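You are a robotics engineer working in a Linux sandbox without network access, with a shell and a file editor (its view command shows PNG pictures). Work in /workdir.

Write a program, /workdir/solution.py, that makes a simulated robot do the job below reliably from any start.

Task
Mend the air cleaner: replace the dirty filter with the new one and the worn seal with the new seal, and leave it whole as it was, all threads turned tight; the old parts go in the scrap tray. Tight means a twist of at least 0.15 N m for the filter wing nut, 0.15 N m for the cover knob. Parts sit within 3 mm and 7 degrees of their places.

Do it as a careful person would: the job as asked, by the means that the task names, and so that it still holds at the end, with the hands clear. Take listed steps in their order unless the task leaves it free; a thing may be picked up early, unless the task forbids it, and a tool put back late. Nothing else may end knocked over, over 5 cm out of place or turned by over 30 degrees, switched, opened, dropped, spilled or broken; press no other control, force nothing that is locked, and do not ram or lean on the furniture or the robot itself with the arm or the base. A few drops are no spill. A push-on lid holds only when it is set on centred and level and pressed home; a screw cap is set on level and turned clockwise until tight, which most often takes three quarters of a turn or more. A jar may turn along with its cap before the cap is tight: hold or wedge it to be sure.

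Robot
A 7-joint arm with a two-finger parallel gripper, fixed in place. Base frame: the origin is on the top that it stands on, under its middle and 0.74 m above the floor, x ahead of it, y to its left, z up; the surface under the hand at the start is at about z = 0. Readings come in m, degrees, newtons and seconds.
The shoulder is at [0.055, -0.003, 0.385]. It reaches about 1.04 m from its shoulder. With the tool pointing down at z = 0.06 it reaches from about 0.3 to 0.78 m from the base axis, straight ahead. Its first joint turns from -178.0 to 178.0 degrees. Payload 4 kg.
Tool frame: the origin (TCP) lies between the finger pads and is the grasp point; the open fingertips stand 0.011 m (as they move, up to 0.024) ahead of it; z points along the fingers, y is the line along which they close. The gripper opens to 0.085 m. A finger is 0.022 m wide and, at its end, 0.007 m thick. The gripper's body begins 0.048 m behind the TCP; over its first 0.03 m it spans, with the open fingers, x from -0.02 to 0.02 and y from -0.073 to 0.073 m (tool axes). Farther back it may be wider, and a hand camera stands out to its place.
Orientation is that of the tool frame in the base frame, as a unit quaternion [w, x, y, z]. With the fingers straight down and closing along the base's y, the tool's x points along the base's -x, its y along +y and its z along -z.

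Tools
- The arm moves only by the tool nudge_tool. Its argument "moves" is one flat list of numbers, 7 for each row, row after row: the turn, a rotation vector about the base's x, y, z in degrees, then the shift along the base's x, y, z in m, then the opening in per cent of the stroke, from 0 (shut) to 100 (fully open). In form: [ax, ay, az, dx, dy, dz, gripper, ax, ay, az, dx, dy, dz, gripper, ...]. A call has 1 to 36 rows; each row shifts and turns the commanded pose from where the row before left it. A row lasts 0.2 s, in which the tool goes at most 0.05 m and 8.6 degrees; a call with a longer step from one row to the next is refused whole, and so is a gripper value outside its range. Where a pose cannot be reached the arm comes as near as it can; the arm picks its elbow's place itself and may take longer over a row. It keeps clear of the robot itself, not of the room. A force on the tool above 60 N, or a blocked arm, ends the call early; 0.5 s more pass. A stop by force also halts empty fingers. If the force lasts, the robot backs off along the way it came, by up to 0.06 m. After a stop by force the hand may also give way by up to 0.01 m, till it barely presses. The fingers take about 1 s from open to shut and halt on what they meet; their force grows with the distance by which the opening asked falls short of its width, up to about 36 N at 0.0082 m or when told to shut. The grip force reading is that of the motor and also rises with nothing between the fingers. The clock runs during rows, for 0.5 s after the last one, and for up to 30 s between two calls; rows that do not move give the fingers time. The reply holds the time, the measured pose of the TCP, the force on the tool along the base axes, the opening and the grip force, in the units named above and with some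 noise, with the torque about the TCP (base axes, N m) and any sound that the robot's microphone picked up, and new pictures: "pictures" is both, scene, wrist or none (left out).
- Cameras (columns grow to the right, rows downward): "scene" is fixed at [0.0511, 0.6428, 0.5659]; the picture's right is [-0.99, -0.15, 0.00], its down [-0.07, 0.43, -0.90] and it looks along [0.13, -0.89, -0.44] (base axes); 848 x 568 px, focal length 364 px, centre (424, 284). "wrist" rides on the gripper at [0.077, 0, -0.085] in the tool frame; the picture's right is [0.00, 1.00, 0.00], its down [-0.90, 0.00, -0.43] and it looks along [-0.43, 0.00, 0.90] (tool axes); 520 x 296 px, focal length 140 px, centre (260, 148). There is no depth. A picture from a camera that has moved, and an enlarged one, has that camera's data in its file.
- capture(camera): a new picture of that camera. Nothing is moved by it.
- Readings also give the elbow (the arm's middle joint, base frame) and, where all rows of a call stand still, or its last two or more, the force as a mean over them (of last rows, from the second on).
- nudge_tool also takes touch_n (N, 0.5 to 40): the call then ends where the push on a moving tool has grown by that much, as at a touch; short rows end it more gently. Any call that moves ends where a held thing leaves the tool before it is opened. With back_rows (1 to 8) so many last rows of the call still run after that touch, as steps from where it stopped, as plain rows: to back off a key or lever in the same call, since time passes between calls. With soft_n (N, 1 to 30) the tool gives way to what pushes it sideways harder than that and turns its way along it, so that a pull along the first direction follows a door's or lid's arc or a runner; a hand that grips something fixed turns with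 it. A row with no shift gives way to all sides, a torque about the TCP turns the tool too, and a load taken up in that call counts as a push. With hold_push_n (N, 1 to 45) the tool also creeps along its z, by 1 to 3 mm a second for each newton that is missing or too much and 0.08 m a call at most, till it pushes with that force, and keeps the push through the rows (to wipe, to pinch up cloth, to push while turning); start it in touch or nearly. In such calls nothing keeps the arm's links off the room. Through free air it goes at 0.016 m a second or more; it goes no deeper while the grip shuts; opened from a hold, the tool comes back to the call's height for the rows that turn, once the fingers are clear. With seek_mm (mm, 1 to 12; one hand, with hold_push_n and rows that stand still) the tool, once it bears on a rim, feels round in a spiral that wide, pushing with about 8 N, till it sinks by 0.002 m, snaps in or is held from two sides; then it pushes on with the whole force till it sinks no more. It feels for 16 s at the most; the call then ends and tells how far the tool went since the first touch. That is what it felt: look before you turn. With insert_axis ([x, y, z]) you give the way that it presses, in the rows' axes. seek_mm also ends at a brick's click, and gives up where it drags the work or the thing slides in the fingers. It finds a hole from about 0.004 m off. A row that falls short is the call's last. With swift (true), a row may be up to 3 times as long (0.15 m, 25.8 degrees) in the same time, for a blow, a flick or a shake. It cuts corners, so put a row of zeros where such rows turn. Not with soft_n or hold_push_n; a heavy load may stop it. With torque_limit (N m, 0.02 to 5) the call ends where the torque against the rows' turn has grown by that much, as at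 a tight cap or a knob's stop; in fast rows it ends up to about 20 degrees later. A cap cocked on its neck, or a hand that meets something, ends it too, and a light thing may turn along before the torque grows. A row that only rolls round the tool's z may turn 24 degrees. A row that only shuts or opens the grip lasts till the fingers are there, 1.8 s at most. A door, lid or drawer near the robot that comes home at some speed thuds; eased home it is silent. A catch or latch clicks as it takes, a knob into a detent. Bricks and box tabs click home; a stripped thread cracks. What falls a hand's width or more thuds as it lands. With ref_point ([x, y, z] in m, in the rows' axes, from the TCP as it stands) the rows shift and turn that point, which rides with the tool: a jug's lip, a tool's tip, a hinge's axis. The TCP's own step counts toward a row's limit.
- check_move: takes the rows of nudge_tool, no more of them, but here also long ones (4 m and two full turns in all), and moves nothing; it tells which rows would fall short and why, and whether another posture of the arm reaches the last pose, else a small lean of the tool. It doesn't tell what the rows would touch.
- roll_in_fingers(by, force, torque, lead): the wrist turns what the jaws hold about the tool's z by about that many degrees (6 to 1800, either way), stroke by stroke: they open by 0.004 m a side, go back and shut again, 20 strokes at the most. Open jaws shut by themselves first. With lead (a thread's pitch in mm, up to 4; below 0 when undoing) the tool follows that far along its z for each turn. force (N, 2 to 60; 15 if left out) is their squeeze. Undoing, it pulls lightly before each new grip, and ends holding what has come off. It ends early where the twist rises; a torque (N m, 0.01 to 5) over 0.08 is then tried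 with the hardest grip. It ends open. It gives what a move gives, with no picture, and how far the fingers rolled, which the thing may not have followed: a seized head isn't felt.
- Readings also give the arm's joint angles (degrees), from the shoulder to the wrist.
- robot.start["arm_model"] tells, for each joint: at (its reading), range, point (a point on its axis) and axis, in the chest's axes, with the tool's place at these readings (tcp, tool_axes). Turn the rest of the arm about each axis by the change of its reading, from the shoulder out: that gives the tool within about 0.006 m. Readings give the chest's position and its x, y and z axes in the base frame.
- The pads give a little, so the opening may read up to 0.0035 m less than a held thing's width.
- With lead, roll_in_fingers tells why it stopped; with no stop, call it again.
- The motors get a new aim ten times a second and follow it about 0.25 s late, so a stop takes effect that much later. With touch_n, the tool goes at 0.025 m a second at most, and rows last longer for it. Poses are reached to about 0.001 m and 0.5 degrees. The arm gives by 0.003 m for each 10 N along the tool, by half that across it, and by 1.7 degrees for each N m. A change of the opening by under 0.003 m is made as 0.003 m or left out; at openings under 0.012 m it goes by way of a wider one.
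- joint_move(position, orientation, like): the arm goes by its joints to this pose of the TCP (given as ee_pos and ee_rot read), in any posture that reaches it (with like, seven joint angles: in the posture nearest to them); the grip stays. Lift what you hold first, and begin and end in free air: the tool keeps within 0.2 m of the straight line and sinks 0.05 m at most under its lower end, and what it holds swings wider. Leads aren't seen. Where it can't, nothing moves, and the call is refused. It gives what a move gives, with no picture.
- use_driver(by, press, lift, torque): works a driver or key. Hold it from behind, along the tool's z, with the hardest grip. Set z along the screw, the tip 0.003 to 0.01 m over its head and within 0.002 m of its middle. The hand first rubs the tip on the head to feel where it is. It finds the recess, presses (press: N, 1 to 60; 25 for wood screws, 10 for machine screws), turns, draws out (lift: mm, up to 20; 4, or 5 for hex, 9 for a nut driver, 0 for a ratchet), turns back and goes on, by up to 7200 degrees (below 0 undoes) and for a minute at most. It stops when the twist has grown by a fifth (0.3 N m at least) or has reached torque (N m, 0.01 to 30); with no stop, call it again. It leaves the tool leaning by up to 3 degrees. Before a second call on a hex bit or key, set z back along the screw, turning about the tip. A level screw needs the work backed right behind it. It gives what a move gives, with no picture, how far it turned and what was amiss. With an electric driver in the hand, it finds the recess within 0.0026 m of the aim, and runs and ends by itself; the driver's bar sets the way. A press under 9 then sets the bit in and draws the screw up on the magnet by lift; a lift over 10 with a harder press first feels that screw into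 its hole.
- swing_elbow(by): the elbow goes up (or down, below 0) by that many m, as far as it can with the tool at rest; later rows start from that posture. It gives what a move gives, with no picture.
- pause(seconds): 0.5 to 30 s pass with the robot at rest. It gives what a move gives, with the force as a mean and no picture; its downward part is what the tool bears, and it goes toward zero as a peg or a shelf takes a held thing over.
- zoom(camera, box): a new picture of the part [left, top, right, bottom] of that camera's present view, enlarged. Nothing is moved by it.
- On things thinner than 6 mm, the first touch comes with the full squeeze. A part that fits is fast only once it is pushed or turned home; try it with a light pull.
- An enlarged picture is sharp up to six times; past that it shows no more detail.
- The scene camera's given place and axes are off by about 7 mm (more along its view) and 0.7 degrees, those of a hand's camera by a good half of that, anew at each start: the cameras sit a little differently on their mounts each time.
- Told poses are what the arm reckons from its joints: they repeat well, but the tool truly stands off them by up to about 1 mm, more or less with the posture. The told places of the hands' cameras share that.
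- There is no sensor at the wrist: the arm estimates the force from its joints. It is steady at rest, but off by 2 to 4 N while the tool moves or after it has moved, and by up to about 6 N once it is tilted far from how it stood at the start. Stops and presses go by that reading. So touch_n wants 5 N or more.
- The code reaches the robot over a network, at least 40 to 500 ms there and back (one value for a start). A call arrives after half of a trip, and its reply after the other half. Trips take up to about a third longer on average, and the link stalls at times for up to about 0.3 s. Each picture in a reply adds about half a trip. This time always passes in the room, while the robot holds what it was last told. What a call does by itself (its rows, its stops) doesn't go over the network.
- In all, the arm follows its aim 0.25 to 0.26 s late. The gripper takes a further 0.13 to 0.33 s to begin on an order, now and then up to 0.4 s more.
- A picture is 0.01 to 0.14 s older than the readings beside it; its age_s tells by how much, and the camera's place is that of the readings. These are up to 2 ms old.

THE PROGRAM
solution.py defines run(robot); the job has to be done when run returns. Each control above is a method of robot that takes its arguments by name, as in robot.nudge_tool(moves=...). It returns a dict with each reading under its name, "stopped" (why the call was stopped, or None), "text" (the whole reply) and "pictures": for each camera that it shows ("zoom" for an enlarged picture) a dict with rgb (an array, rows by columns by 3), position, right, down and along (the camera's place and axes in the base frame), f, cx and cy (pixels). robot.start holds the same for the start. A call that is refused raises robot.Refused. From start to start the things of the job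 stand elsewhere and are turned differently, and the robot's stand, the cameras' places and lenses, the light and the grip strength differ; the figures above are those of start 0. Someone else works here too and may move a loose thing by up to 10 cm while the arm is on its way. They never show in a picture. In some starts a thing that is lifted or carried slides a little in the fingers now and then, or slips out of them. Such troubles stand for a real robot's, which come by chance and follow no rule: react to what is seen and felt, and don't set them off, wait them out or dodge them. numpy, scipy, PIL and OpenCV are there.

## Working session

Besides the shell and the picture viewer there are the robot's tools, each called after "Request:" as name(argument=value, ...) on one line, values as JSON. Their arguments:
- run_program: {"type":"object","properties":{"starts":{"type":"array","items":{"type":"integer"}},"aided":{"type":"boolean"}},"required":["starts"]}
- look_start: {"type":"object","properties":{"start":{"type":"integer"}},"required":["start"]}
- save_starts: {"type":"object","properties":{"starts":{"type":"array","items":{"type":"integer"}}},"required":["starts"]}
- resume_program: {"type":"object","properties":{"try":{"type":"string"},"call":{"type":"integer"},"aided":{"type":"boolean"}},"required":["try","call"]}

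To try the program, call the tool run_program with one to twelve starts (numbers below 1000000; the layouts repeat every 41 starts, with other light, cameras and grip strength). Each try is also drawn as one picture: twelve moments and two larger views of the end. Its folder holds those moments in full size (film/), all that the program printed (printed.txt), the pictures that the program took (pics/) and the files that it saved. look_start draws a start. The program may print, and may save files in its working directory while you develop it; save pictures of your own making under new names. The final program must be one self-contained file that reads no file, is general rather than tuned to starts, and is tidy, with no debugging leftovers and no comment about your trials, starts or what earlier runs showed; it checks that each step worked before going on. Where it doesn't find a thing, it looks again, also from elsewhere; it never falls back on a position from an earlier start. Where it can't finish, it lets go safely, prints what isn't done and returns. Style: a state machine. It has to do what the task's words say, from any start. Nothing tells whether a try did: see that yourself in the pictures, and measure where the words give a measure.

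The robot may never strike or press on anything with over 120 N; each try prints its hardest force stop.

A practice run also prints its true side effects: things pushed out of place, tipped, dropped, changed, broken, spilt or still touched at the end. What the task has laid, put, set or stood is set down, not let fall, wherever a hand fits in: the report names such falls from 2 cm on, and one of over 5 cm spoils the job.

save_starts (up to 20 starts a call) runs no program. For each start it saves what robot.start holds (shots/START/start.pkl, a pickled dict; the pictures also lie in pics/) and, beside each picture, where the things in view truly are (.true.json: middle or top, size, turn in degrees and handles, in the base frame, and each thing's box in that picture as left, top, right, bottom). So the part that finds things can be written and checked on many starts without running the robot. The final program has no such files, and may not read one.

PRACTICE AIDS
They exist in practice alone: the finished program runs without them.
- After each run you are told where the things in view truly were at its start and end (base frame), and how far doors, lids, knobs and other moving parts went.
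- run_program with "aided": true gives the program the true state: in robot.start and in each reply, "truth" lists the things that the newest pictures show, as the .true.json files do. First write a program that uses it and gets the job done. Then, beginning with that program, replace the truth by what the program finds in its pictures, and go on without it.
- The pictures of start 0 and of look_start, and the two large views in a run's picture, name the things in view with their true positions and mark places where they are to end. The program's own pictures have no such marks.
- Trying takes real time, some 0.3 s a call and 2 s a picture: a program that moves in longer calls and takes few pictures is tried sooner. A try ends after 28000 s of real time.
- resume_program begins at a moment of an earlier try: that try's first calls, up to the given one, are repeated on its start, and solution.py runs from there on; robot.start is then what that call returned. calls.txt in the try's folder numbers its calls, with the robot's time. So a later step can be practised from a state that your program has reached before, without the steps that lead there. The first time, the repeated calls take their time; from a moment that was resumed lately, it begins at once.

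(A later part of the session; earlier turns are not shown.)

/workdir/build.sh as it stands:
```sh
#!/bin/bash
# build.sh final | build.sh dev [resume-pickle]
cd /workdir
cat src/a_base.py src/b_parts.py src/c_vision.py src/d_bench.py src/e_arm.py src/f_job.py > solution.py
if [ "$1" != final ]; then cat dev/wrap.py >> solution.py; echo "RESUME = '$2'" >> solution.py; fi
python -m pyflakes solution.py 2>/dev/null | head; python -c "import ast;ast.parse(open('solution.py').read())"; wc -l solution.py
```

```bash
cd /workdir && cat dev/wrap.py
```

```text
# ============================ development wrapper (not in the final program) ============================
import os, time, pickle, traceback
np.set_printoptions(precision=4, suppress=True, linewidth=220)
_LOG = open("log.txt", "w"); _S = dict(t=0, n=0, k=0, job=None, truth={})
def _log(*a):
    print("%6.1f #%d" % (_S["t"], _S["n"]), *a, file=_LOG, flush=True)
_NAMES = {"knob": "cover knob", "cover": "air cleaner cover", "wing nut": "filter wing nut", "dirty filter": "dirty filter", "worn seal": "worn seal", "new seal": "new seal", "new filter": "new filter", "base": "air cleaner base"}
def _mm(p): return "[" + " ".join("%.1f" % (v * 1e3) for v in p) + "]"
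class _Spy:
    def __init__(s, r):
        s.r = r; s.start = dict(r.start); s.Refused = r.Refused; _S["t"] = r.start.get("time", 0)
        if "wrist" not in s.start.get("pictures", {}): s.start["pictures"] = r.capture(camera="wrist")["pictures"]
    def __getattr__(s, name):
        def call(**k):
            _S["n"] += 1
            try: rep = (name == "nudge_tool" and _forced(s, k)) or getattr(s.r, name)(**k)
            except s.r.Refused as e:
                _S["n"] -= 0; _log("  REFUSED", name, e); raise
            _S["t"] = rep.get("time", _S["t"])
            for t in rep.get("truth", []): _S["truth"][t["name"]] = t
            if "ee_pos" in rep and name != "check_move" and name != "capture":
                w, *xyz = rep["ee_rot"]; P = Pose(np.array(rep["ee_pos"]), Rotation.from_quat([*xyz, w]).as_matrix())
                opts = {a: b for a, b in k.items() if a != "moves"}
                extra = [a[:30] for a in rep if "reach" in a]
                _log("  .", name[:5], len(k.get("moves", [])) // 7, opts or "", _mm(P.p), "yaw %.1f lean %.1f" % (P.yaw, lean_of(P)),
                     "F", [round(f, 1) for f in rep["force"]], "T", rep["torque"][2], "w %.1f ff %.0f" % (rep["width"] * 1e3, rep["finger_force"]), "j3567", *[int(rep["joint angles"][k]) for k in (2, 4, 5, 6)],
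                     (rep["stopped"] or "")[:110], *extra, rep.get("sound", ""), *[a + ":" + str(b)[:80] for a, b in rep.items() if "sound" in a or "heard" in a])
                if "seek_mm" in k or "left the tool" in (rep["stopped"] or ""): _log("   text", rep["text"][:900].replace("\n", " | "))
            elif name == "check_move" and "would fall short" in rep: _log("  . check", str(rep["would fall short"])[:160])
            return rep
        return call
def _shot(view, part, pose, text):
    im = view.rgb[..., ::-1].clip(0, 255).astype(np.uint8).copy()
    m = view.clear < .5; im[m] = im[m] // 2 + np.uint8([50, 0, 0])
    for u in view.project(pose.apply(outline(view, part, pose)[0])):
        cv2.circle(im, tuple(int(x) for x in np.clip((u - .5) * 16, -1e6, 1e6)), 12, (0, 255, 0), -1, cv2.LINE_AA, 4)
    cv2.putText(im, text, (3, 14), 0, .45, (0, 255, 255), 1, cv2.LINE_AA)
    cv2.imwrite("m%04d_%d.jpg" % (_S["n"], _S["k"] % 10), im); _S["k"] += 1
_ms, _mh, _tm = measure_standing, measure_held, tray_match
def measure_standing(view, part, near, within):
    pose, sure = _ms(view, part, near, within); _dump("stand", view, part, near=near, within=within)
    txt = "%s %s d%s yaw %.0f sure %.2f" % (part.name, _mm(pose.p), _mm((pose.p - near)[:2]), pose.yaw, sure)
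    t = _S["truth"].get(_NAMES[part.name])
    if t and "centre" in t: txt += " TRUE %s tilt %s" % (_mm(np.array(t["centre"]) - pose.p - UP * (part.height if part is not PAN else .137) / 2), t.get("tilt"))
    _log(" M", txt); _shot(view, part, pose, "#%d " % _S["n"] + txt); return pose, sure
def _dump(kind, view, part, **k):
    pickle.dump(dict(rgb=view.rgb.round().clip(0, 255).astype(np.uint8), clear=view.clear.astype(np.uint8), focal=view.focal, centre=view.centre, hand=(view.hand.p, view.hand.R), camera=(view.camera.p, view.camera.R), width=view.width, part=part.name,
        truth=_S["truth"].get(_NAMES[part.name]), **k), open("%s_%d_%d.pkl" % (kind, _S["n"], _S["k"] % 10), "wb"))
def measure_held(view, part, expected, fresh):
    pose, sure = _mh(view, part, expected, fresh); _dump("held", view, part, expected=(expected.p, expected.R), fresh=fresh)
    txt = "held %s d%s pitch %.1f sure %.2f" % (part.name, _mm(pose.p - expected.p), np.degrees(np.cross(expected.R[:, 2], pose.R[:, 2])[1]), sure)
    t = _S["truth"].get(_NAMES[part.name])
    if t and "centre" in t: txt += " TRUE %s tilt %s" % (_mm(view.hand.inverse().apply(np.array(t["centre"])) - expected.apply(UP * part.height / 2)), t.get("tilt"))
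    _log(" M", txt); _shot(view, part, view.hand @ pose, "#%d " % _S["n"] + txt); return pose, sure
_mf = measure_fallen
def measure_fallen(view, part, places, within, solids=()):
    global measure_standing
    keep, measure_standing = measure_standing, _ms
    try: pose, sure = _mf(view, part, places, within, solids)
    finally: measure_standing = keep
    mid = pose.apply(UP * part.height / 2)
    txt = "fallen %s mid %s tilt %.0f sure %.2f levels %s" % (part.name, _mm(mid), pose.tilt, sure, _mm([p[2] for p in places]))
    t = _S["truth"].get(_NAMES[part.name])
    if t and "centre" in t: txt += " TRUE %s tilt %s" % (_mm(np.array(t["centre"]) - mid), t.get("tilt"))
    _log(" M", txt); _shot(view, whole(part), pose, "#%d " % _S["n"] + txt)
    pickle.dump(dict(rgb=view.rgb.astype(np.float16), focal=view.focal, centre=view.centre, hand=(view.hand.p, view.hand.R), camera=(view.camera.p, view.camera.R), width=view.width, part=part.name, places=places, truth=t), open("fallen_%d.pkl" % _S["n"], "wb"))
    return pose, sure
def tray_match(views, grid, last=None):
    pose, sc = _tm(views, grid, last); _log(" M tray", _mm(pose.p), "yaw %.0f score %.2f" % (pose.yaw, sc)); return pose, sc
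def _hook(cls, name, after):
    f = getattr(cls, name)
    def g(self, *a, **k):
        r = f(self, *a, **k); after(self, r, *a, **k); return r
    setattr(cls, name, g)
def _likely(s, r, part, views, *a):
    grid, sc = r; sc = sc.copy(); out = []
    for _ in range(3):
        p, b = grid.best(sc); out.append("%s %.2f" % (_mm(p[:2]), b)); sc[grid.distance(p) < min(part.radius + 0.015, 0.04)] = -1
    t = _S["truth"].get(_NAMES[part.name], {})
    _log(" M spot", part.name, *out, "TRUE", t.get("centre"))
    if s.tray is not None: cv2.imwrite("s%04d.jpg" % _S["n"], views[0].rgb[..., ::-1].clip(0, 255).astype(np.uint8))
_hook(Bench, "likelihood", _likely)
_hook(Job, "calibrate", lambda s, r, *a: _log(" M seat", s.arm.seat.p, _mm(s.bench.stud), "gains", np.round(s.arm.gains, 3)))
_hook(Bench, "chart_bare", lambda s, r, *a: _log(" M plate", s.plate_yaw, "TRUE", _S["truth"].get("air cleaner base", {}).get("yaw", 0) % 180))
_hook(Job, "let_go", lambda s, r, *a: _log(" M twist %.2f wound %.0f" % (r, s.wound)))
_hook(Job, "easiest", lambda s, r, o: _log(" P", _mm(r.p), "rel %.0f lean %.0f cost %.2f" % (wrap(r.yaw - bearing(r.p)), lean_of(r), min(c for c, h in o if h is r))))
def _save(job, path):
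    b = job.bench; f = lambda q: (q.p, q.R)
    pickle.dump(dict(stud=b.stud, plate_yaw=b.plate_yaw, tray=f(b.tray), loose={p.name: f(q) for p, q in b.loose.items()}, stack=[p.name for p in b.stack], seat=f(job.arm.seat), gains=job.arm.gains,
        steps=[(p.name, g.name) for p, g in job.steps], n=_S["n"], opening=job.arm.opening, grip=job.grip and f(job.grip), held=job.held_width, wound=job.wound,
        last=job.last_place, places=job.places, aim=f(job.arm.aim), setbacks=job.setbacks, maps=_S.get("maps", os.path.abspath("maps.npz"))), open(path, "wb"))
def _load(robot, path):
    job = Job(_Spy(robot)); d = pickle.load(open(path, "rb")); P = {p.name: p for p, _ in STEPS}; b = job.bench
    _S["maps"] = os.path.dirname(path) + "/maps.npz" if os.path.exists(os.path.dirname(path) + "/maps.npz") else d["maps"]; m = np.load(_S["maps"])
    b.stud, b.plate_yaw, b.tray = d["stud"], d["plate_yaw"], Pose(*d["tray"]); b.loose = {P[n]: Pose(*v) for n, v in d["loose"].items()}
    b.stack = [P[n] for n in d["stack"]]; b.bare = m["bare"]; b.room = m["room"].astype(float); job.arm.seat = Pose(*d["seat"]); job.steps = [(P[p], Goal[g]) for p, g in d["steps"]]
    job.arm.gains = np.array(GAINS or d.get("gains", (1., 1, 1))); job.places = d.get("places", []); job.arm.opening, job.grip, job.held_width, job.wound, job.last_place, job.arm.aim = d["opening"], d["grip"] and Pose(*d["grip"]), d["held"], d["wound"], d["last"], Pose(*d["aim"])
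    _S["n"] = d["n"]; _S["job"] = job; return job
def _state(name):
    f = getattr(Job, name)
    def g(self):
        _log("STATE", name, self.part.name if self.steps else "", "cpu %.0f" % time.process_time()); _S["state"] = name; _S["k_state"] = 0
        if name == "choose":
            if "maps" not in _S and not os.path.exists("maps.npz"): np.savez_compressed("maps.npz", bare=self.bench.bare, room=self.bench.room.astype(np.float16))
            _save(self, "state_%d.pkl" % _S["n"])
        try: return f(self)
        except Exception as e:
            _log("SETBACK", name, type(e).__name__, str(e)[:200])
            print("SETBACK t%.0f #%d" % (_S["t"], _S["n"]), name, self.part.name if self.steps else "", "-", str(e).replace("stopped in row", "r")[:44])
            if not isinstance(e, Setback): _log(traceback.format_exc())
            if _S["truth"] and self.steps and name != "recover":
                self.arm.robot.capture(camera="scene"); t = _S["truth"].get(_NAMES[self.part.name], {})
                _log("   truth", t.get("centre"), t.get("tilt"), t.get("foot_top_z"), "stud", self.bench.stud)
            raise
    setattr(Job, name, g)
for _s in State:
    if _s is not State.DONE: _state(_s.name.lower())
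def run(robot):
    if RESUME: job = _load(robot, RESUME); Job.survey = lambda s: State.CHOOSE
    else: job = _S["job"] = Job(_Spy(robot))
    if NDROPS: random_drops(robot, *NDROPS)
    _report(job)
def _report(job):
    import io
    buf = io.StringIO()
    try:
        with contextlib.redirect_stdout(buf): job.run()
    except Exception: print(traceback.format_exc()[-600:])
    lines = buf.getvalue().splitlines(); sb = [l for l in lines if l.startswith("SETBACK")]
    print("\n".join([l[8:] for l in sb[:6]] + ([] if len(sb) <= 6 else ["... %d setbacks" % len(sb)]) + [l for l in lines if l.startswith("Not done")][:1] + lines[-1:]))
Part.__repr__ = lambda s: s.name
NDROPS = (); GAINS = ()
DROPS = []   # (part name, goal name, state, nth moving call with a load in that state, row)
def _forced(s, k):
    job = _S["job"]
    if not DROPS or job is None or job.grip is None or not job.steps or len(k["moves"]) < 21: return None
    for d in DROPS:
        if d[:3] == (job.part.name, job.goal.name, _S["state"]):
            _S["k_state"] += 1
            if _S["k_state"] < d[3]: return None
            DROPS.remove(d); rows = np.array(k["moves"]).reshape(-1, 7); r = min(d[4], len(rows) - 2); rows = rows[:r + 4]; shut = rows[0, 6]
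            rows[r:, 6] = min(100, (job.held_width + 0.015) / STROKE * 100)
            s.r.nudge_tool(moves=rows.ravel().tolist()); rep = dict(s.r.nudge_tool(moves=[0] * 6 + [shut])); _S["n"] += 1
            rep["stopped"] = "FORCED DROP: the held thing left the tool"; return rep
def random_drops(robot, count, salt=0, only=None):
    rng = np.random.default_rng(int(robot.start["pictures"]["scene"]["rgb"].sum()) + salt)
    pool = []
    for part, goal in STEPS:
        if only and part.name not in only: continue
        pool += [(part.name, goal.name, "fit", rng.integers(1, 5), rng.integers(1, 14))] if goal is Goal.STUD else [
            (part.name, goal.name, "set_down", rng.integers(1, 4), rng.integers(1, 14)) if rng.random() < .7 else (part.name, goal.name, "lift_off", 2, rng.integers(8, 26))]
    for k in rng.permutation(len(pool))[:count]: DROPS.append(pool[k])
UNTIL = 0
_hook(Job, "next_step", lambda s, r: s.steps.clear() if len(s.steps) <= UNTIL else None)
```

```bash
cd /workdir && ./build.sh dev && echo "NDROPS = (3,)" >> solution.py
```

```text
2212 solution.py
```

Request:
run_program(starts=[249,256,255,251,257,258,259,260], aided=true)

```text
start 249: the program ran to its end; ended at 1264 s after 681 calls; force stops 0; side effects: none; picture: runs/064_start249/film.png
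truly, at the start (base frame, m): air cleaner base middle [0.133, 0.45, 0.069], turned 68.0 degrees; new seal middle [0.262, 0.546, 0.005], turned 151.0 degrees; new filter middle [0.367, 0.345, 0.024], turned -76.0 degrees; air cleaner cover middle [0.133, 0.45, 0.079], turned 68.0 degrees; cover knob middle [0.133, 0.45, 0.139], turned 68.0 degrees; scrap tray top [0.014, 0.255, 0.004], turned 45.0 degrees
truly, at the end (base frame, m): air cleaner base middle [0.133, 0.451, 0.069], turned 68.0 degrees; air cleaner cover middle [0.134, 0.452, 0.079], turned 69.0 degrees; cover knob middle [0.133, 0.451, 0.139], turned -158.0 degrees; dirty filter middle [0.034, 0.302, 0.028], turned 68.0 degrees; worn seal middle [-0.004, 0.239, 0.009], turned -137.0 degrees; scrap tray middle [0.014, 0.255, 0.015], turned 45.0 degrees; air cleaner leaflet middle [0.062, 0.709, 0.133], turned 35.0 degrees
t421 #212 set_down wing nut - the fingers have lost their hold
t566 #301 set_down worn seal - the fingers have lost their hold
t783 #432 fit new filter - the fingers have lost their hold
The air cleaner is mended.

start 256: the program ran to its end; ended at 1258 s after 622 calls; force stops 0; side effects: none; picture: runs/064_start256/film.png
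truly, at the start (base frame, m): air cleaner base middle [0.562, -0.238, 0.069], turned -8.0 degrees; new seal middle [0.65, -0.402, 0.005], turned 178.0 degrees; new filter middle [0.603, -0.53, 0.024], turned 92.0 degrees; air cleaner cover middle [0.562, -0.238, 0.079], turned -8.0 degrees; cover knob middle [0.562, -0.238, 0.139], turned -8.0 degrees; scrap tray top [0.325, -0.085, 0.004], turned -45.0 degrees; air cleaner leaflet middle [0.69, -0.014, 0.133], turned -42.0 degrees; scrap tray middle [0.325, -0.085, 0.015], turned -45.0 degrees
truly, at the end (base frame, m): air cleaner base middle [0.561, -0.237, 0.069], turned -8.0 degrees; air cleaner cover middle [0.562, -0.236, 0.079], turned -8.0 degrees; cover knob middle [0.561, -0.237, 0.139], turned -64.0 degrees; dirty filter middle [0.371, -0.103, 0.028], turned -19.0 degrees; worn seal middle [0.29, -0.085, 0.009], turned 71.0 degrees; scrap tray top [0.325, -0.085, 0.004], turned -45.0 degrees; air cleaner leaflet middle [0.69, -0.014, 0.133], turned -42.0 degrees; scrap tray middle [0.325, -0.085, 0.015], turned -45.0 degrees
t505 #239 lift_off dirty filter - the fingers have lost their hold
t672 #335 fit new seal - the fingers have lost their hold
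t771 #398 fit new filter - the fingers have lost their hold
t1027 #515 fit cover - the fingers have lost their hold
The air cleaner is mended.

start 255: the program ran to its end; ended at 1241 s after 608 calls; force stops 0; side effects: none; picture: runs/064_start255/film.png
truly, at the start (base frame, m): air cleaner base middle [0.459, 0.238, 0.069], turned -87.0 degrees; new seal middle [0.643, 0.224, 0.005], turned 54.0 degrees; new filter middle [0.791, 0.313, 0.024], turned -162.0 degrees; air cleaner cover middle [0.459, 0.238, 0.079], turned -87.0 degrees; cover knob middle [0.459, 0.238, 0.139], turned -87.0 degrees; scrap tray top [0.19, 0.22, 0.004], turned 0.0 degrees; air cleaner leaflet middle [0.418, 0.505, 0.133], turned -19.0 degrees; scrap tray middle [0.19, 0.22, 0.015], turned 0.0 degrees
truly, at the end (base frame, m): air cleaner base middle [0.459, 0.237, 0.069], turned -87.0 degrees; air cleaner cover middle [0.458, 0.237, 0.079], turned -86.0 degrees; cover knob middle [0.459, 0.237, 0.139], turned 37.0 degrees; dirty filter middle [0.238, 0.241, 0.028], turned -64.0 degrees; worn seal middle [0.167, 0.22, 0.009], turned -69.0 degrees; scrap tray top [0.19, 0.22, 0.004], turned 0.0 degrees; scrap tray middle [0.19, 0.22, 0.015], turned 0.0 degrees; air cleaner leaflet middle [0.418, 0.505, 0.133], turned -19.0 degrees
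t688 #342 fit new filter - the fingers have lost their hold
t774 #385 fit wing nut - the fingers have lost their hold
t1041 #520 fit knob - the fingers have lost their hold
The air cleaner is mended.

start 251: the program ran to its end; ended at 1356 s after 610 calls; force stops 0; side effects: none; picture: runs/064_start251/film.png
truly, at the start (base frame, m): air cleaner base middle [0.544, -0.29, 0.069], turned -39.0 degrees; new seal middle [0.444, -0.429, 0.005], turned -160.0 degrees; new filter middle [0.585, -0.565, 0.024], turned 162.0 degrees; air cleaner cover middle [0.544, -0.29, 0.079], turned -39.0 degrees; cover knob middle [0.544, -0.29, 0.139], turned -39.0 degrees; scrap tray top [0.361, -0.12, 0.004], turned -45.0 degrees; air cleaner leaflet middle [0.718, -0.111, 0.133], turned -65.0 degrees; scrap tray middle [0.361, -0.12, 0.015], turned -45.0 degrees
truly, at the end (base frame, m): air cleaner base middle [0.545, -0.29, 0.069], turned -38.0 degrees; air cleaner cover middle [0.544, -0.291, 0.079], turned -36.0 degrees; cover knob middle [0.545, -0.29, 0.139], turned 120.0 degrees; dirty filter middle [0.377, -0.167, 0.028], turned -23.0 degrees; worn seal middle [0.344, -0.104, 0.009], turned -104.0 degrees; scrap tray top [0.361, -0.12, 0.004], turned -45.0 degrees; air cleaner leaflet middle [0.718, -0.111, 0.133], turned -65.0 degrees; scrap tray middle [0.361, -0.12, 0.015], turned -45.0 degrees
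t560 #244 set_down dirty filter - the fingers have lost their hold
t690 #314 fit new seal - the fingers have lost their hold
t1052 #477 fit cover - the fingers have lost their hold
The air cleaner is mended.

start 257: the program ran to its end; ended at 1460 s after 623 calls; force stops 0; side effects: none; picture: runs/064_start257/film.png
truly, at the start (base frame, m): air cleaner base middle [0.595, -0.208, 0.069], turned -41.0 degrees; new seal middle [0.799, -0.355, 0.005], turned -29.0 degrees; new filter middle [0.483, -0.373, 0.024], turned 40.0 degrees; air cleaner cover middle [0.595, -0.208, 0.079], turned -41.0 degrees; cover knob middle [0.595, -0.208, 0.139], turned -41.0 degrees; scrap tray top [0.396, -0.085, 0.004], turned -45.0 degrees; scrap tray middle [0.396, -0.085, 0.015], turned -45.0 degrees; air cleaner leaflet middle [0.764, -0.056, 0.133], turned -57.0 degrees
truly, at the end (base frame, m): air cleaner base middle [0.596, -0.208, 0.069], turned -41.0 degrees; air cleaner cover middle [0.596, -0.208, 0.079], turned -48.0 degrees; cover knob middle [0.596, -0.208, 0.139], turned 96.0 degrees; dirty filter middle [0.364, -0.052, 0.028], turned -28.0 degrees; worn seal middle [0.43, -0.118, 0.009], turned -82.0 degrees; scrap tray top [0.396, -0.085, 0.004], turned -45.0 degrees; air cleaner leaflet middle [0.764, -0.056, 0.133], turned -57.0 degrees; scrap tray middle [0.396, -0.085, 0.015], turned -45.0 degrees
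t532 #211 set_down wing nut - the fingers have lost their hold
t656 #272 set_down dirty filter - the fingers have lost their hold
t802 #343 fit new seal - the fingers have lost their hold
The air cleaner is mended.

start 258: the program ran to its end; ended at 1392 s after 670 calls; force stops 0; side effects: none; picture: runs/064_start258/film.png
truly, at the start (base frame, m): air cleaner base middle [0.517, -0.158, 0.069], turned -13.0 degrees; new seal middle [0.805, -0.316, 0.005], turned 143.0 degrees; new filter middle [0.678, -0.287, 0.024], turned -162.0 degrees; air cleaner cover middle [0.517, -0.158, 0.079], turned -13.0 degrees; cover knob middle [0.517, -0.158, 0.139], turned -13.0 degrees; scrap tray top [0.325, -0.014, 0.004], turned -45.0 degrees; air cleaner leaflet middle [0.733, 0.058, 0.133], turned -51.0 degrees; oil bottle middle [0.343, 0.534, 0.109], turned -57.0 degrees
truly, at the end (base frame, m): air cleaner base middle [0.514, -0.155, 0.069], turned -12.0 degrees; air cleaner cover middle [0.514, -0.155, 0.079], turned -19.0 degrees; cover knob middle [0.514, -0.155, 0.139], turned 125.0 degrees; dirty filter middle [0.37, -0.029, 0.028], turned 16.0 degrees; worn seal middle [0.306, 0.006, 0.009], turned -37.0 degrees; scrap tray top [0.325, -0.014, 0.004], turned -45.0 degrees; scrap tray middle [0.325, -0.014, 0.015], turned -45.0 degrees; air cleaner leaflet middle [0.733, 0.058, 0.133], turned -51.0 degrees
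t278 #133 set_down cover - the fingers have lost their hold
t1016 #489 fit cover - the fingers have lost their hold
t1166 #570 fit knob - the knob does not go on
The air cleaner is mended.

start 259: the program ran to its end; ended at 1227 s after 648 calls; force stops 0; side effects: none; picture: runs/064_start259/film.png
truly, at the start (base frame, m): air cleaner base middle [0.481, -0.261, 0.069], turned -44.0 degrees; new seal middle [0.758, -0.559, 0.005], turned -173.0 degrees; new filter middle [0.663, -0.318, 0.024], turned 69.0 degrees; air cleaner cover middle [0.481, -0.261, 0.079], turned -44.0 degrees; cover knob middle [0.481, -0.261, 0.139], turned -44.0 degrees; scrap tray top [0.361, -0.05, 0.004], turned -45.0 degrees; scrap tray middle [0.361, -0.05, 0.015], turned -45.0 degrees; air cleaner leaflet middle [0.799, -0.093, 0.133], turned -29.0 degrees
truly, at the end (base frame, m): air cleaner base middle [0.481, -0.261, 0.069], turned -44.0 degrees; air cleaner cover middle [0.481, -0.261, 0.079], turned -43.0 degrees; cover knob middle [0.481, -0.261, 0.139], turned 95.0 degrees; dirty filter middle [0.41, -0.071, 0.028], turned -28.0 degrees; worn seal middle [0.344, -0.031, 0.009], turned -64.0 degrees; scrap tray top [0.361, -0.049, 0.004], turned -45.0 degrees; scrap tray middle [0.361, -0.049, 0.015], turned -45.0 degrees
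t496 #248 set_down dirty filter - the fingers have lost their hold
t610 #318 fit new seal - the fingers have lost their hold
t699 #377 fit wing nut - the fingers have lost their hold
The air cleaner is mended.

start 260: the program ran to its end; ended at 1264 s after 623 calls; force stops 0; side effects: none; picture: runs/064_start260/film.png
truly, at the start (base frame, m): air cleaner base middle [0.208, 0.575, 0.069], turned -73.0 degrees; new seal middle [0.18, 0.264, 0.005], turned 163.0 degrees; new filter middle [0.321, 0.394, 0.024], turned -129.0 degrees; air cleaner cover middle [0.208, 0.575, 0.079], turned -73.0 degrees; cover knob middle [0.208, 0.575, 0.139], turned -73.0 degrees; scrap tray top [0.22, 0.81, 0.004], turned -90.0 degrees
truly, at the end (base frame, m): air cleaner base middle [0.207, 0.574, 0.069], turned -73.0 degrees; air cleaner cover middle [0.207, 0.574, 0.079], turned -88.0 degrees; cover knob middle [0.207, 0.574, 0.139], turned 78.0 degrees; dirty filter middle [0.222, 0.768, 0.028], turned -69.0 degrees; worn seal middle [0.221, 0.839, 0.009], turned -54.0 degrees; scrap tray top [0.22, 0.81, 0.004], turned -90.0 degrees; scrap tray middle [0.22, 0.81, 0.015], turned -90.0 degrees; air cleaner leaflet middle [0.571, 0.59, 0.133], turned -95.0 degrees
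t281 #139 set_down cover - the fingers have lost their hold
t518 #251 set_down dirty filter - the fingers have lost their hold
t808 #418 fit wing nut - the fingers have lost their hold
The air cleaner is mended.
```

```bash
cd /workdir && for r in runs/064_*; do echo $r $(grep -h "M seat" $r/log.txt | sed 's/.*gains/gains/') $(grep -h "M twist" $r/log.txt | awk '$5>0.28{print $5}' | tr '\n' ' '); done; ls runs/060_start300; grep -n "STATE\|  P \| P \[" runs/064_start260/log.txt | grep -A3 "cover" | head -80
```

```text
runs/064_start249 gains [1.086 1. 0.912] 0.53 0.80
runs/064_start251 gains [1.019 1. 0.974] 0.54 0.37
runs/064_start255 gains [0.948 1. 1.088] 0.41 0.35
runs/064_start256 gains [1.081 1. 0.905] 0.44 0.32
runs/064_start257 gains [0.986 1. 0.991] 0.39 0.42
runs/064_start258 gains [1.025 1. 0.978] 0.41 0.36
runs/064_start259 gains [0.987 1. 1.006] 0.54 0.67
runs/064_start260 gains [1.039 1. 0.943] 0.44 0.41
calls.txt
film
film.png
pics
printed.txt
solution.py
121: 239.5 #114 STATE choose cover cpu 5
122: 239.5 #114 STATE look_ahead cover cpu 5
123: 239.5 #115  P [95.1 332.6 187.1] rel 0 lean 0 cost 0.00
127: 245.4 #119 STATE lift_off cover cpu 5
129: 247.4 #121  P [193.3 509.8 184.0] rel 0 lean 0 cost 0.00
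135: 252.7 #126  P [208.3 576.4 138.8] rel 0 lean 0 cost 0.00
144: 272.6 #134 STATE set_down cover cpu 6
145: 272.6 #135  P [100.0 400.0 108.8] rel 0 lean 0 cost 0.00
152: 280.8 #140 STATE recover cover cpu 6
154: 283.0 #141 STATE choose cover cpu 6
155: 283.0 #141 STATE find cover cpu 6
156: 283.0 #142  P [113.0 375.5 320.0] rel 0 lean 0 cost 0.00
161: 287.9 #147  P [42.9 348.0 248.0] rel 0 lean 0 cost 0.00
165: 291.5 #150 STATE choose cover cpu 8
166: 291.5 #150 STATE choose wing nut cpu 8
167: 291.5 #150 STATE look_ahead wing nut cpu 8
168: 291.5 #151  P [178.9 325.8 181.4] rel 0 lean 0 cost 0.00
--
282: 517.9 #252 STATE recover dirty filter cpu 12
284: 520.5 #253 STATE choose dirty filter cpu 12
285: 520.5 #253 STATE find dirty filter cpu 12
286: 520.5 #254  P [193.4 510.1 176.0] rel 0 lean 0 cost 0.00
--
489: 808.4 #419 STATE recover wing nut cpu 25
491: 810.4 #420 STATE choose wing nut cpu 25
492: 810.4 #420 STATE find wing nut cpu 25
493: 810.4 #421  P [192.1 508.5 184.3] rel 0 lean 0 cost 0.00
--
592:1002.1 #497 STATE choose cover cpu 26
593:1002.1 #497 STATE look_ahead cover cpu 26
594:1002.1 #498  P [192.6 508.8 186.3] rel 0 lean 0 cost 0.00
597:1004.2 #500 STATE pick_up cover cpu 26
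599:1005.9 #502  P [32.8 412.4 108.8] rel 0 lean 0 cost 0.01
609:1018.8 #511 STATE fit cover cpu 27
610:1018.8 #512  P [207.9 574.6 138.8] rel 0 lean 0 cost 0.01
621:1043.6 #522 STATE choose cover cpu 27
622:1043.6 #522 STATE press cover cpu 27
630:1056.7 #529 STATE check cover cpu 27
632:1058.2 #531  P [192.7 508.9 189.3] rel 0 lean 0 cost 0.00
636:1060.0 #533 STATE choose knob cpu 27
637:1060.0 #533 STATE look_ahead knob cpu 27
```

```bash
cd /workdir && cat src/e_arm.py
```

```text
# ---------------------------------------------------------------------------------------------
# Moving
# ---------------------------------------------------------------------------------------------

FAST, CARRY, GENTLE, SLOW, CREEP = 0.04, 0.02, 0.01, 0.003, 0.001    # metres a row
SURVEY_HEIGHT = 0.42    # well over all that stands on the bench
SLIP = 0.005            # the fingers close by more than this only if their load has gone or swung round


def turn_between(a, b):
    return Rotation.from_matrix(b.R @ a.R.T).as_rotvec(degrees=True)


def between(start, end, share):
    turn = Rotation.from_rotvec(share * turn_between(start, end), degrees=True).as_matrix()
    return Pose(start.p + share * (end.p - start.p), turn @ start.R)


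def swing(start, end, roll):
    """Poses from one tool pose to another, by which the wrist goes round the shoulder and unwinds `roll`.

    The hand changes its heading only while it hangs straight down, which keeps the wrist from flipping.
    """
    def coordinates(pose, roll):
        wrist = pose.p - WRIST_TO_TCP * pose.R[:, 2]
        angle = bearing(wrist)
        return np.array([angle, apart(wrist, SHOULDER), pose.p[2],
                         roll + wrap(pose.yaw - angle - roll), lean_of(pose)])

    def pose_at(angle, radius, z, turn, lean):
        axes = tool_axes(angle + turn, lean)
        return Pose(at_height(polar(angle, radius, 0) + WRIST_TO_TCP * axes[:, 2], z), axes)

    first, last = coordinates(start, roll), coordinates(end, 0)
    knots = [first, last]
    if abs(first[3] - last[3]) > 10:
        knots[1:1] = [np.r_[(2 * near + far)[:3] / 3, near[3], 0]
                      for near, far in ((first, last), (last, first)) if abs(near[4]) > 10]
    poses = [start]
    for a, b in zip(knots, knots[1:]):
        count = 1 + int(max(abs(b - a) / (2.5, 0.025, 0.05, 10, 5)))
        poses += [pose_at(*values) for values in np.linspace(a, b, count + 1)[1:]]
    return poses


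class Arm:
    """The robot's controls.  Rows add to the commanded pose, so that is tracked as `aim`."""

    def __init__(self, robot):
        self.robot, self.reading = robot, robot.start
        self.aim, self.opening = self.pose, STROKE
        self.lens = robot.start["pictures"]["wrist"]
        self.seat, self.gains = self.pose.inverse() @ told_camera(self.lens), np.ones(3)

    @property
    def pose(self):
        w, *xyz = self.reading["ee_rot"]
        return Pose(np.array(self.reading["ee_pos"]), Rotation.from_quat([*xyz, w]).as_matrix())

    @property
    def width(self):
        return self.reading["width"]

    @property
    def clasps(self):
        """True if something keeps the fingers from the opening asked."""
        return self.width > 0.0015 and (self.width > self.opening + 0.001 or self.reading["finger_force"] > 2.5)

    @property
    def load(self):
        return -self.reading["force"][2]

    @property
    def twist(self):
        return self.reading["torque"][2]

    @property
    def roll(self):
        return self.reading["joint angles"][4] + self.reading["joint angles"][6]

    @property
    def wrist_reversed(self):
        return self.reading["joint angles"][5] < 0

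    @property
    def cramped(self):
        elbow, forearm, wrist, hand = self.reading["joint angles"][3:]
        return not (8 < elbow < 143 and 0 <= wrist < 110 and max(abs(forearm), abs(hand)) < 168)

    def rows(self, poses):
        """Rows through these poses, rounded so that the robot takes them as they are, and their end."""
        values, end = [], self.aim
        for pose in poses:
            turn, shift = turn_between(end, pose).round(1), (pose.p - end.p).round(4)
            values += [*turn.tolist(), *shift.tolist(), 100 * self.opening / STROKE]
            end = Pose(end.p + shift, Rotation.from_rotvec(turn, degrees=True).as_matrix() @ end.R)
        return values, end

    def follow(self, poses, **guard):
        """One row to each pose.  True if the guard (a touch or a torque) ended the move.

        The move goes on after a row that fell short, and after a soft thing's give that the robot took for a loss.
        """
        width = self.width
        for _ in range(5):
            moves, end = self.rows(poses)
            self.reading = self.robot.nudge_tool(moves=moves, **guard)
            stopped = self.reading["stopped"] or next((key for key in self.reading if "out of reach" in key), None)
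            self.aim = self.pose if stopped else end
            if not stopped:
                return False
            if "left the tool" in stopped or self.width < width - SLIP:
                self.rest()
                if not self.clasps or self.width < width - SLIP:
                    raise Setback("the fingers have lost their hold")
            elif guard and "asked" in stopped:
                return True
            elif "out of reach" not in stopped:
                break
            poses = poses[np.argmin([200 * np.linalg.norm(pose.p - self.aim.p)
                                     + np.linalg.norm(turn_between(pose, self.aim)) for pose in poses]):]
        raise Setback(stopped)

    def glide(self, knots, pace, **guard):
        """Go through these poses with a soft start and end.  True if the guard ended the move."""
        knots = [self.aim, *knots]
        marks = np.cumsum([0] + [max(np.linalg.norm(b.p - a.p) / pace,
                                     np.linalg.norm(turn_between(a, b)) / min(7.5, 300 * pace))
                                 for a, b in zip(knots, knots[1:])])
        if marks[-1] * pace < 0.0003:
            return False
        calls = math.ceil(marks[-1] / 34)
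        count = math.ceil(marks[-1] / calls) + 2
        steps = np.minimum(3, np.minimum(np.arange(count), np.arange(count)[::-1]) + 1)
        for call in range(calls):
            shares = (call + np.cumsum(steps) / steps.sum()) / calls
            poses = [between(knots[int(place)], knots[math.ceil(place)], place % 1)
                     for place in np.interp(shares, marks / marks[-1], range(len(knots)))]
            if self.follow(poses, **guard):
                return True
        return False

    def go(self, target, pace, **guard):
        return self.glide([target], pace, **guard)

    def rest(self):
        """Give the fingers time to come to rest."""
        self.reading = self.robot.pause(seconds=1)

    def settle(self, target, pace=GENTLE):
        """Go to a pose in free air and take out what the readings show to be left."""
        self.go(target, pace)
        error = max(np.linalg.norm(self.pose.p - target.p) * 1000, np.linalg.norm(turn_between(self.pose, target)))
        if error > 5:
            raise Setback("something is in the hand's way")
        if error > 0.7:
            self.aim = between(self.aim, self.pose, 1 if error > 1.5 else 0.5)
            self.go(target, GENTLE)

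    def feel(self, target, pace, force=6):
        """Go straight towards a pose.  True if something stopped the tool twice at the same place."""
        stop = None
        while self.go(target, pace if stop is None else min(pace, 0.002), touch_n=force):
            if stop is not None and np.linalg.norm(self.pose.p - stop) < 0.0012:
                return True
            stop = self.pose.p
        return False

    def let_up(self, target):
        """End a push with the fingertips, which the robot may report as a thing leaving the tool."""
        with contextlib.suppress(Setback):
            self.go(target, SLOW)
        self.go(target, SLOW)

    def seek(self):
        """Feel round for a hole, pressing down."""
        self.reading = self.robot.nudge_tool(moves=self.rows([self.aim] * 3)[0], hold_push_n=8, seek_mm=3,
                                             insert_axis=[0, 0, -1])
        self.aim = self.pose

    def grip(self, opening):
        """Open or shut the fingers; asked again if the call ends early."""
        self.opening = min(opening, STROKE)
        try:
            self.follow([self.aim])
        except Setback:
            self.follow([self.aim])

    def raise_elbow(self):
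        if abs(self.reading["joint angles"][2]) > 35:
            self.reading = self.robot.swing_elbow(by=0.3)
            if np.linalg.norm(self.pose.p - self.aim.p) > 0.003:
                self.follow([self.aim] * 3)

    def reset_posture(self):
        """Go high and turn the joints to the posture that leaves the hand most room to roll."""
        angle = float(np.clip(bearing(self.aim.p), -70, 70))
        with contextlib.suppress(Setback):
            self.go(Pose(polar(angle, 0.45, SURVEY_HEIGHT), tool_axes(self.aim.yaw, 10)), FAST)
        self.raise_elbow()
        x, y, z, w = Rotation.from_matrix(tool_axes(angle, 20)).as_quat().tolist()
        with contextlib.suppress(self.robot.Refused):
            self.reading = self.robot.joint_move(position=self.aim.p.tolist(), orientation=[w, x, y, z],
                                                 like=[angle, 10, 0, 95, 0, 55, 0])
            self.aim = self.pose

    def can_follow(self, poses):
        return "would fall short" not in self.robot.check_move(moves=self.rows(poses)[0])

    def view(self, picture):
        return View(picture, self.pose, self.seat, self.width, self.gains)

    def look(self):
        return self.view(self.robot.capture(camera="wrist")["pictures"]["wrist"])

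    def look_from_scene(self):
        return View(self.robot.capture(camera="scene")["pictures"]["scene"])

    def close_up(self, point, half):
        """An enlarged wrist view that reaches `half` above and below a point."""
        x, y, depth = (self.pose @ self.seat).inverse().apply(point)
        size = np.array(self.lens["rgb"].shape[1::-1])
        reach = size / size[1] * np.clip(self.lens["f"] * half / depth, 25, size[1] / 2)
        middle = np.array([self.lens["cx"], self.lens["cy"]]) + self.lens["f"] * np.array([x, y]) / depth
        middle = np.clip(middle, reach, size - reach)
        reply = self.robot.zoom(camera="wrist", box=[int(edge) for edge in (*(middle - reach), *(middle + reach))])
        return self.view(reply["pictures"]["zoom"])
```

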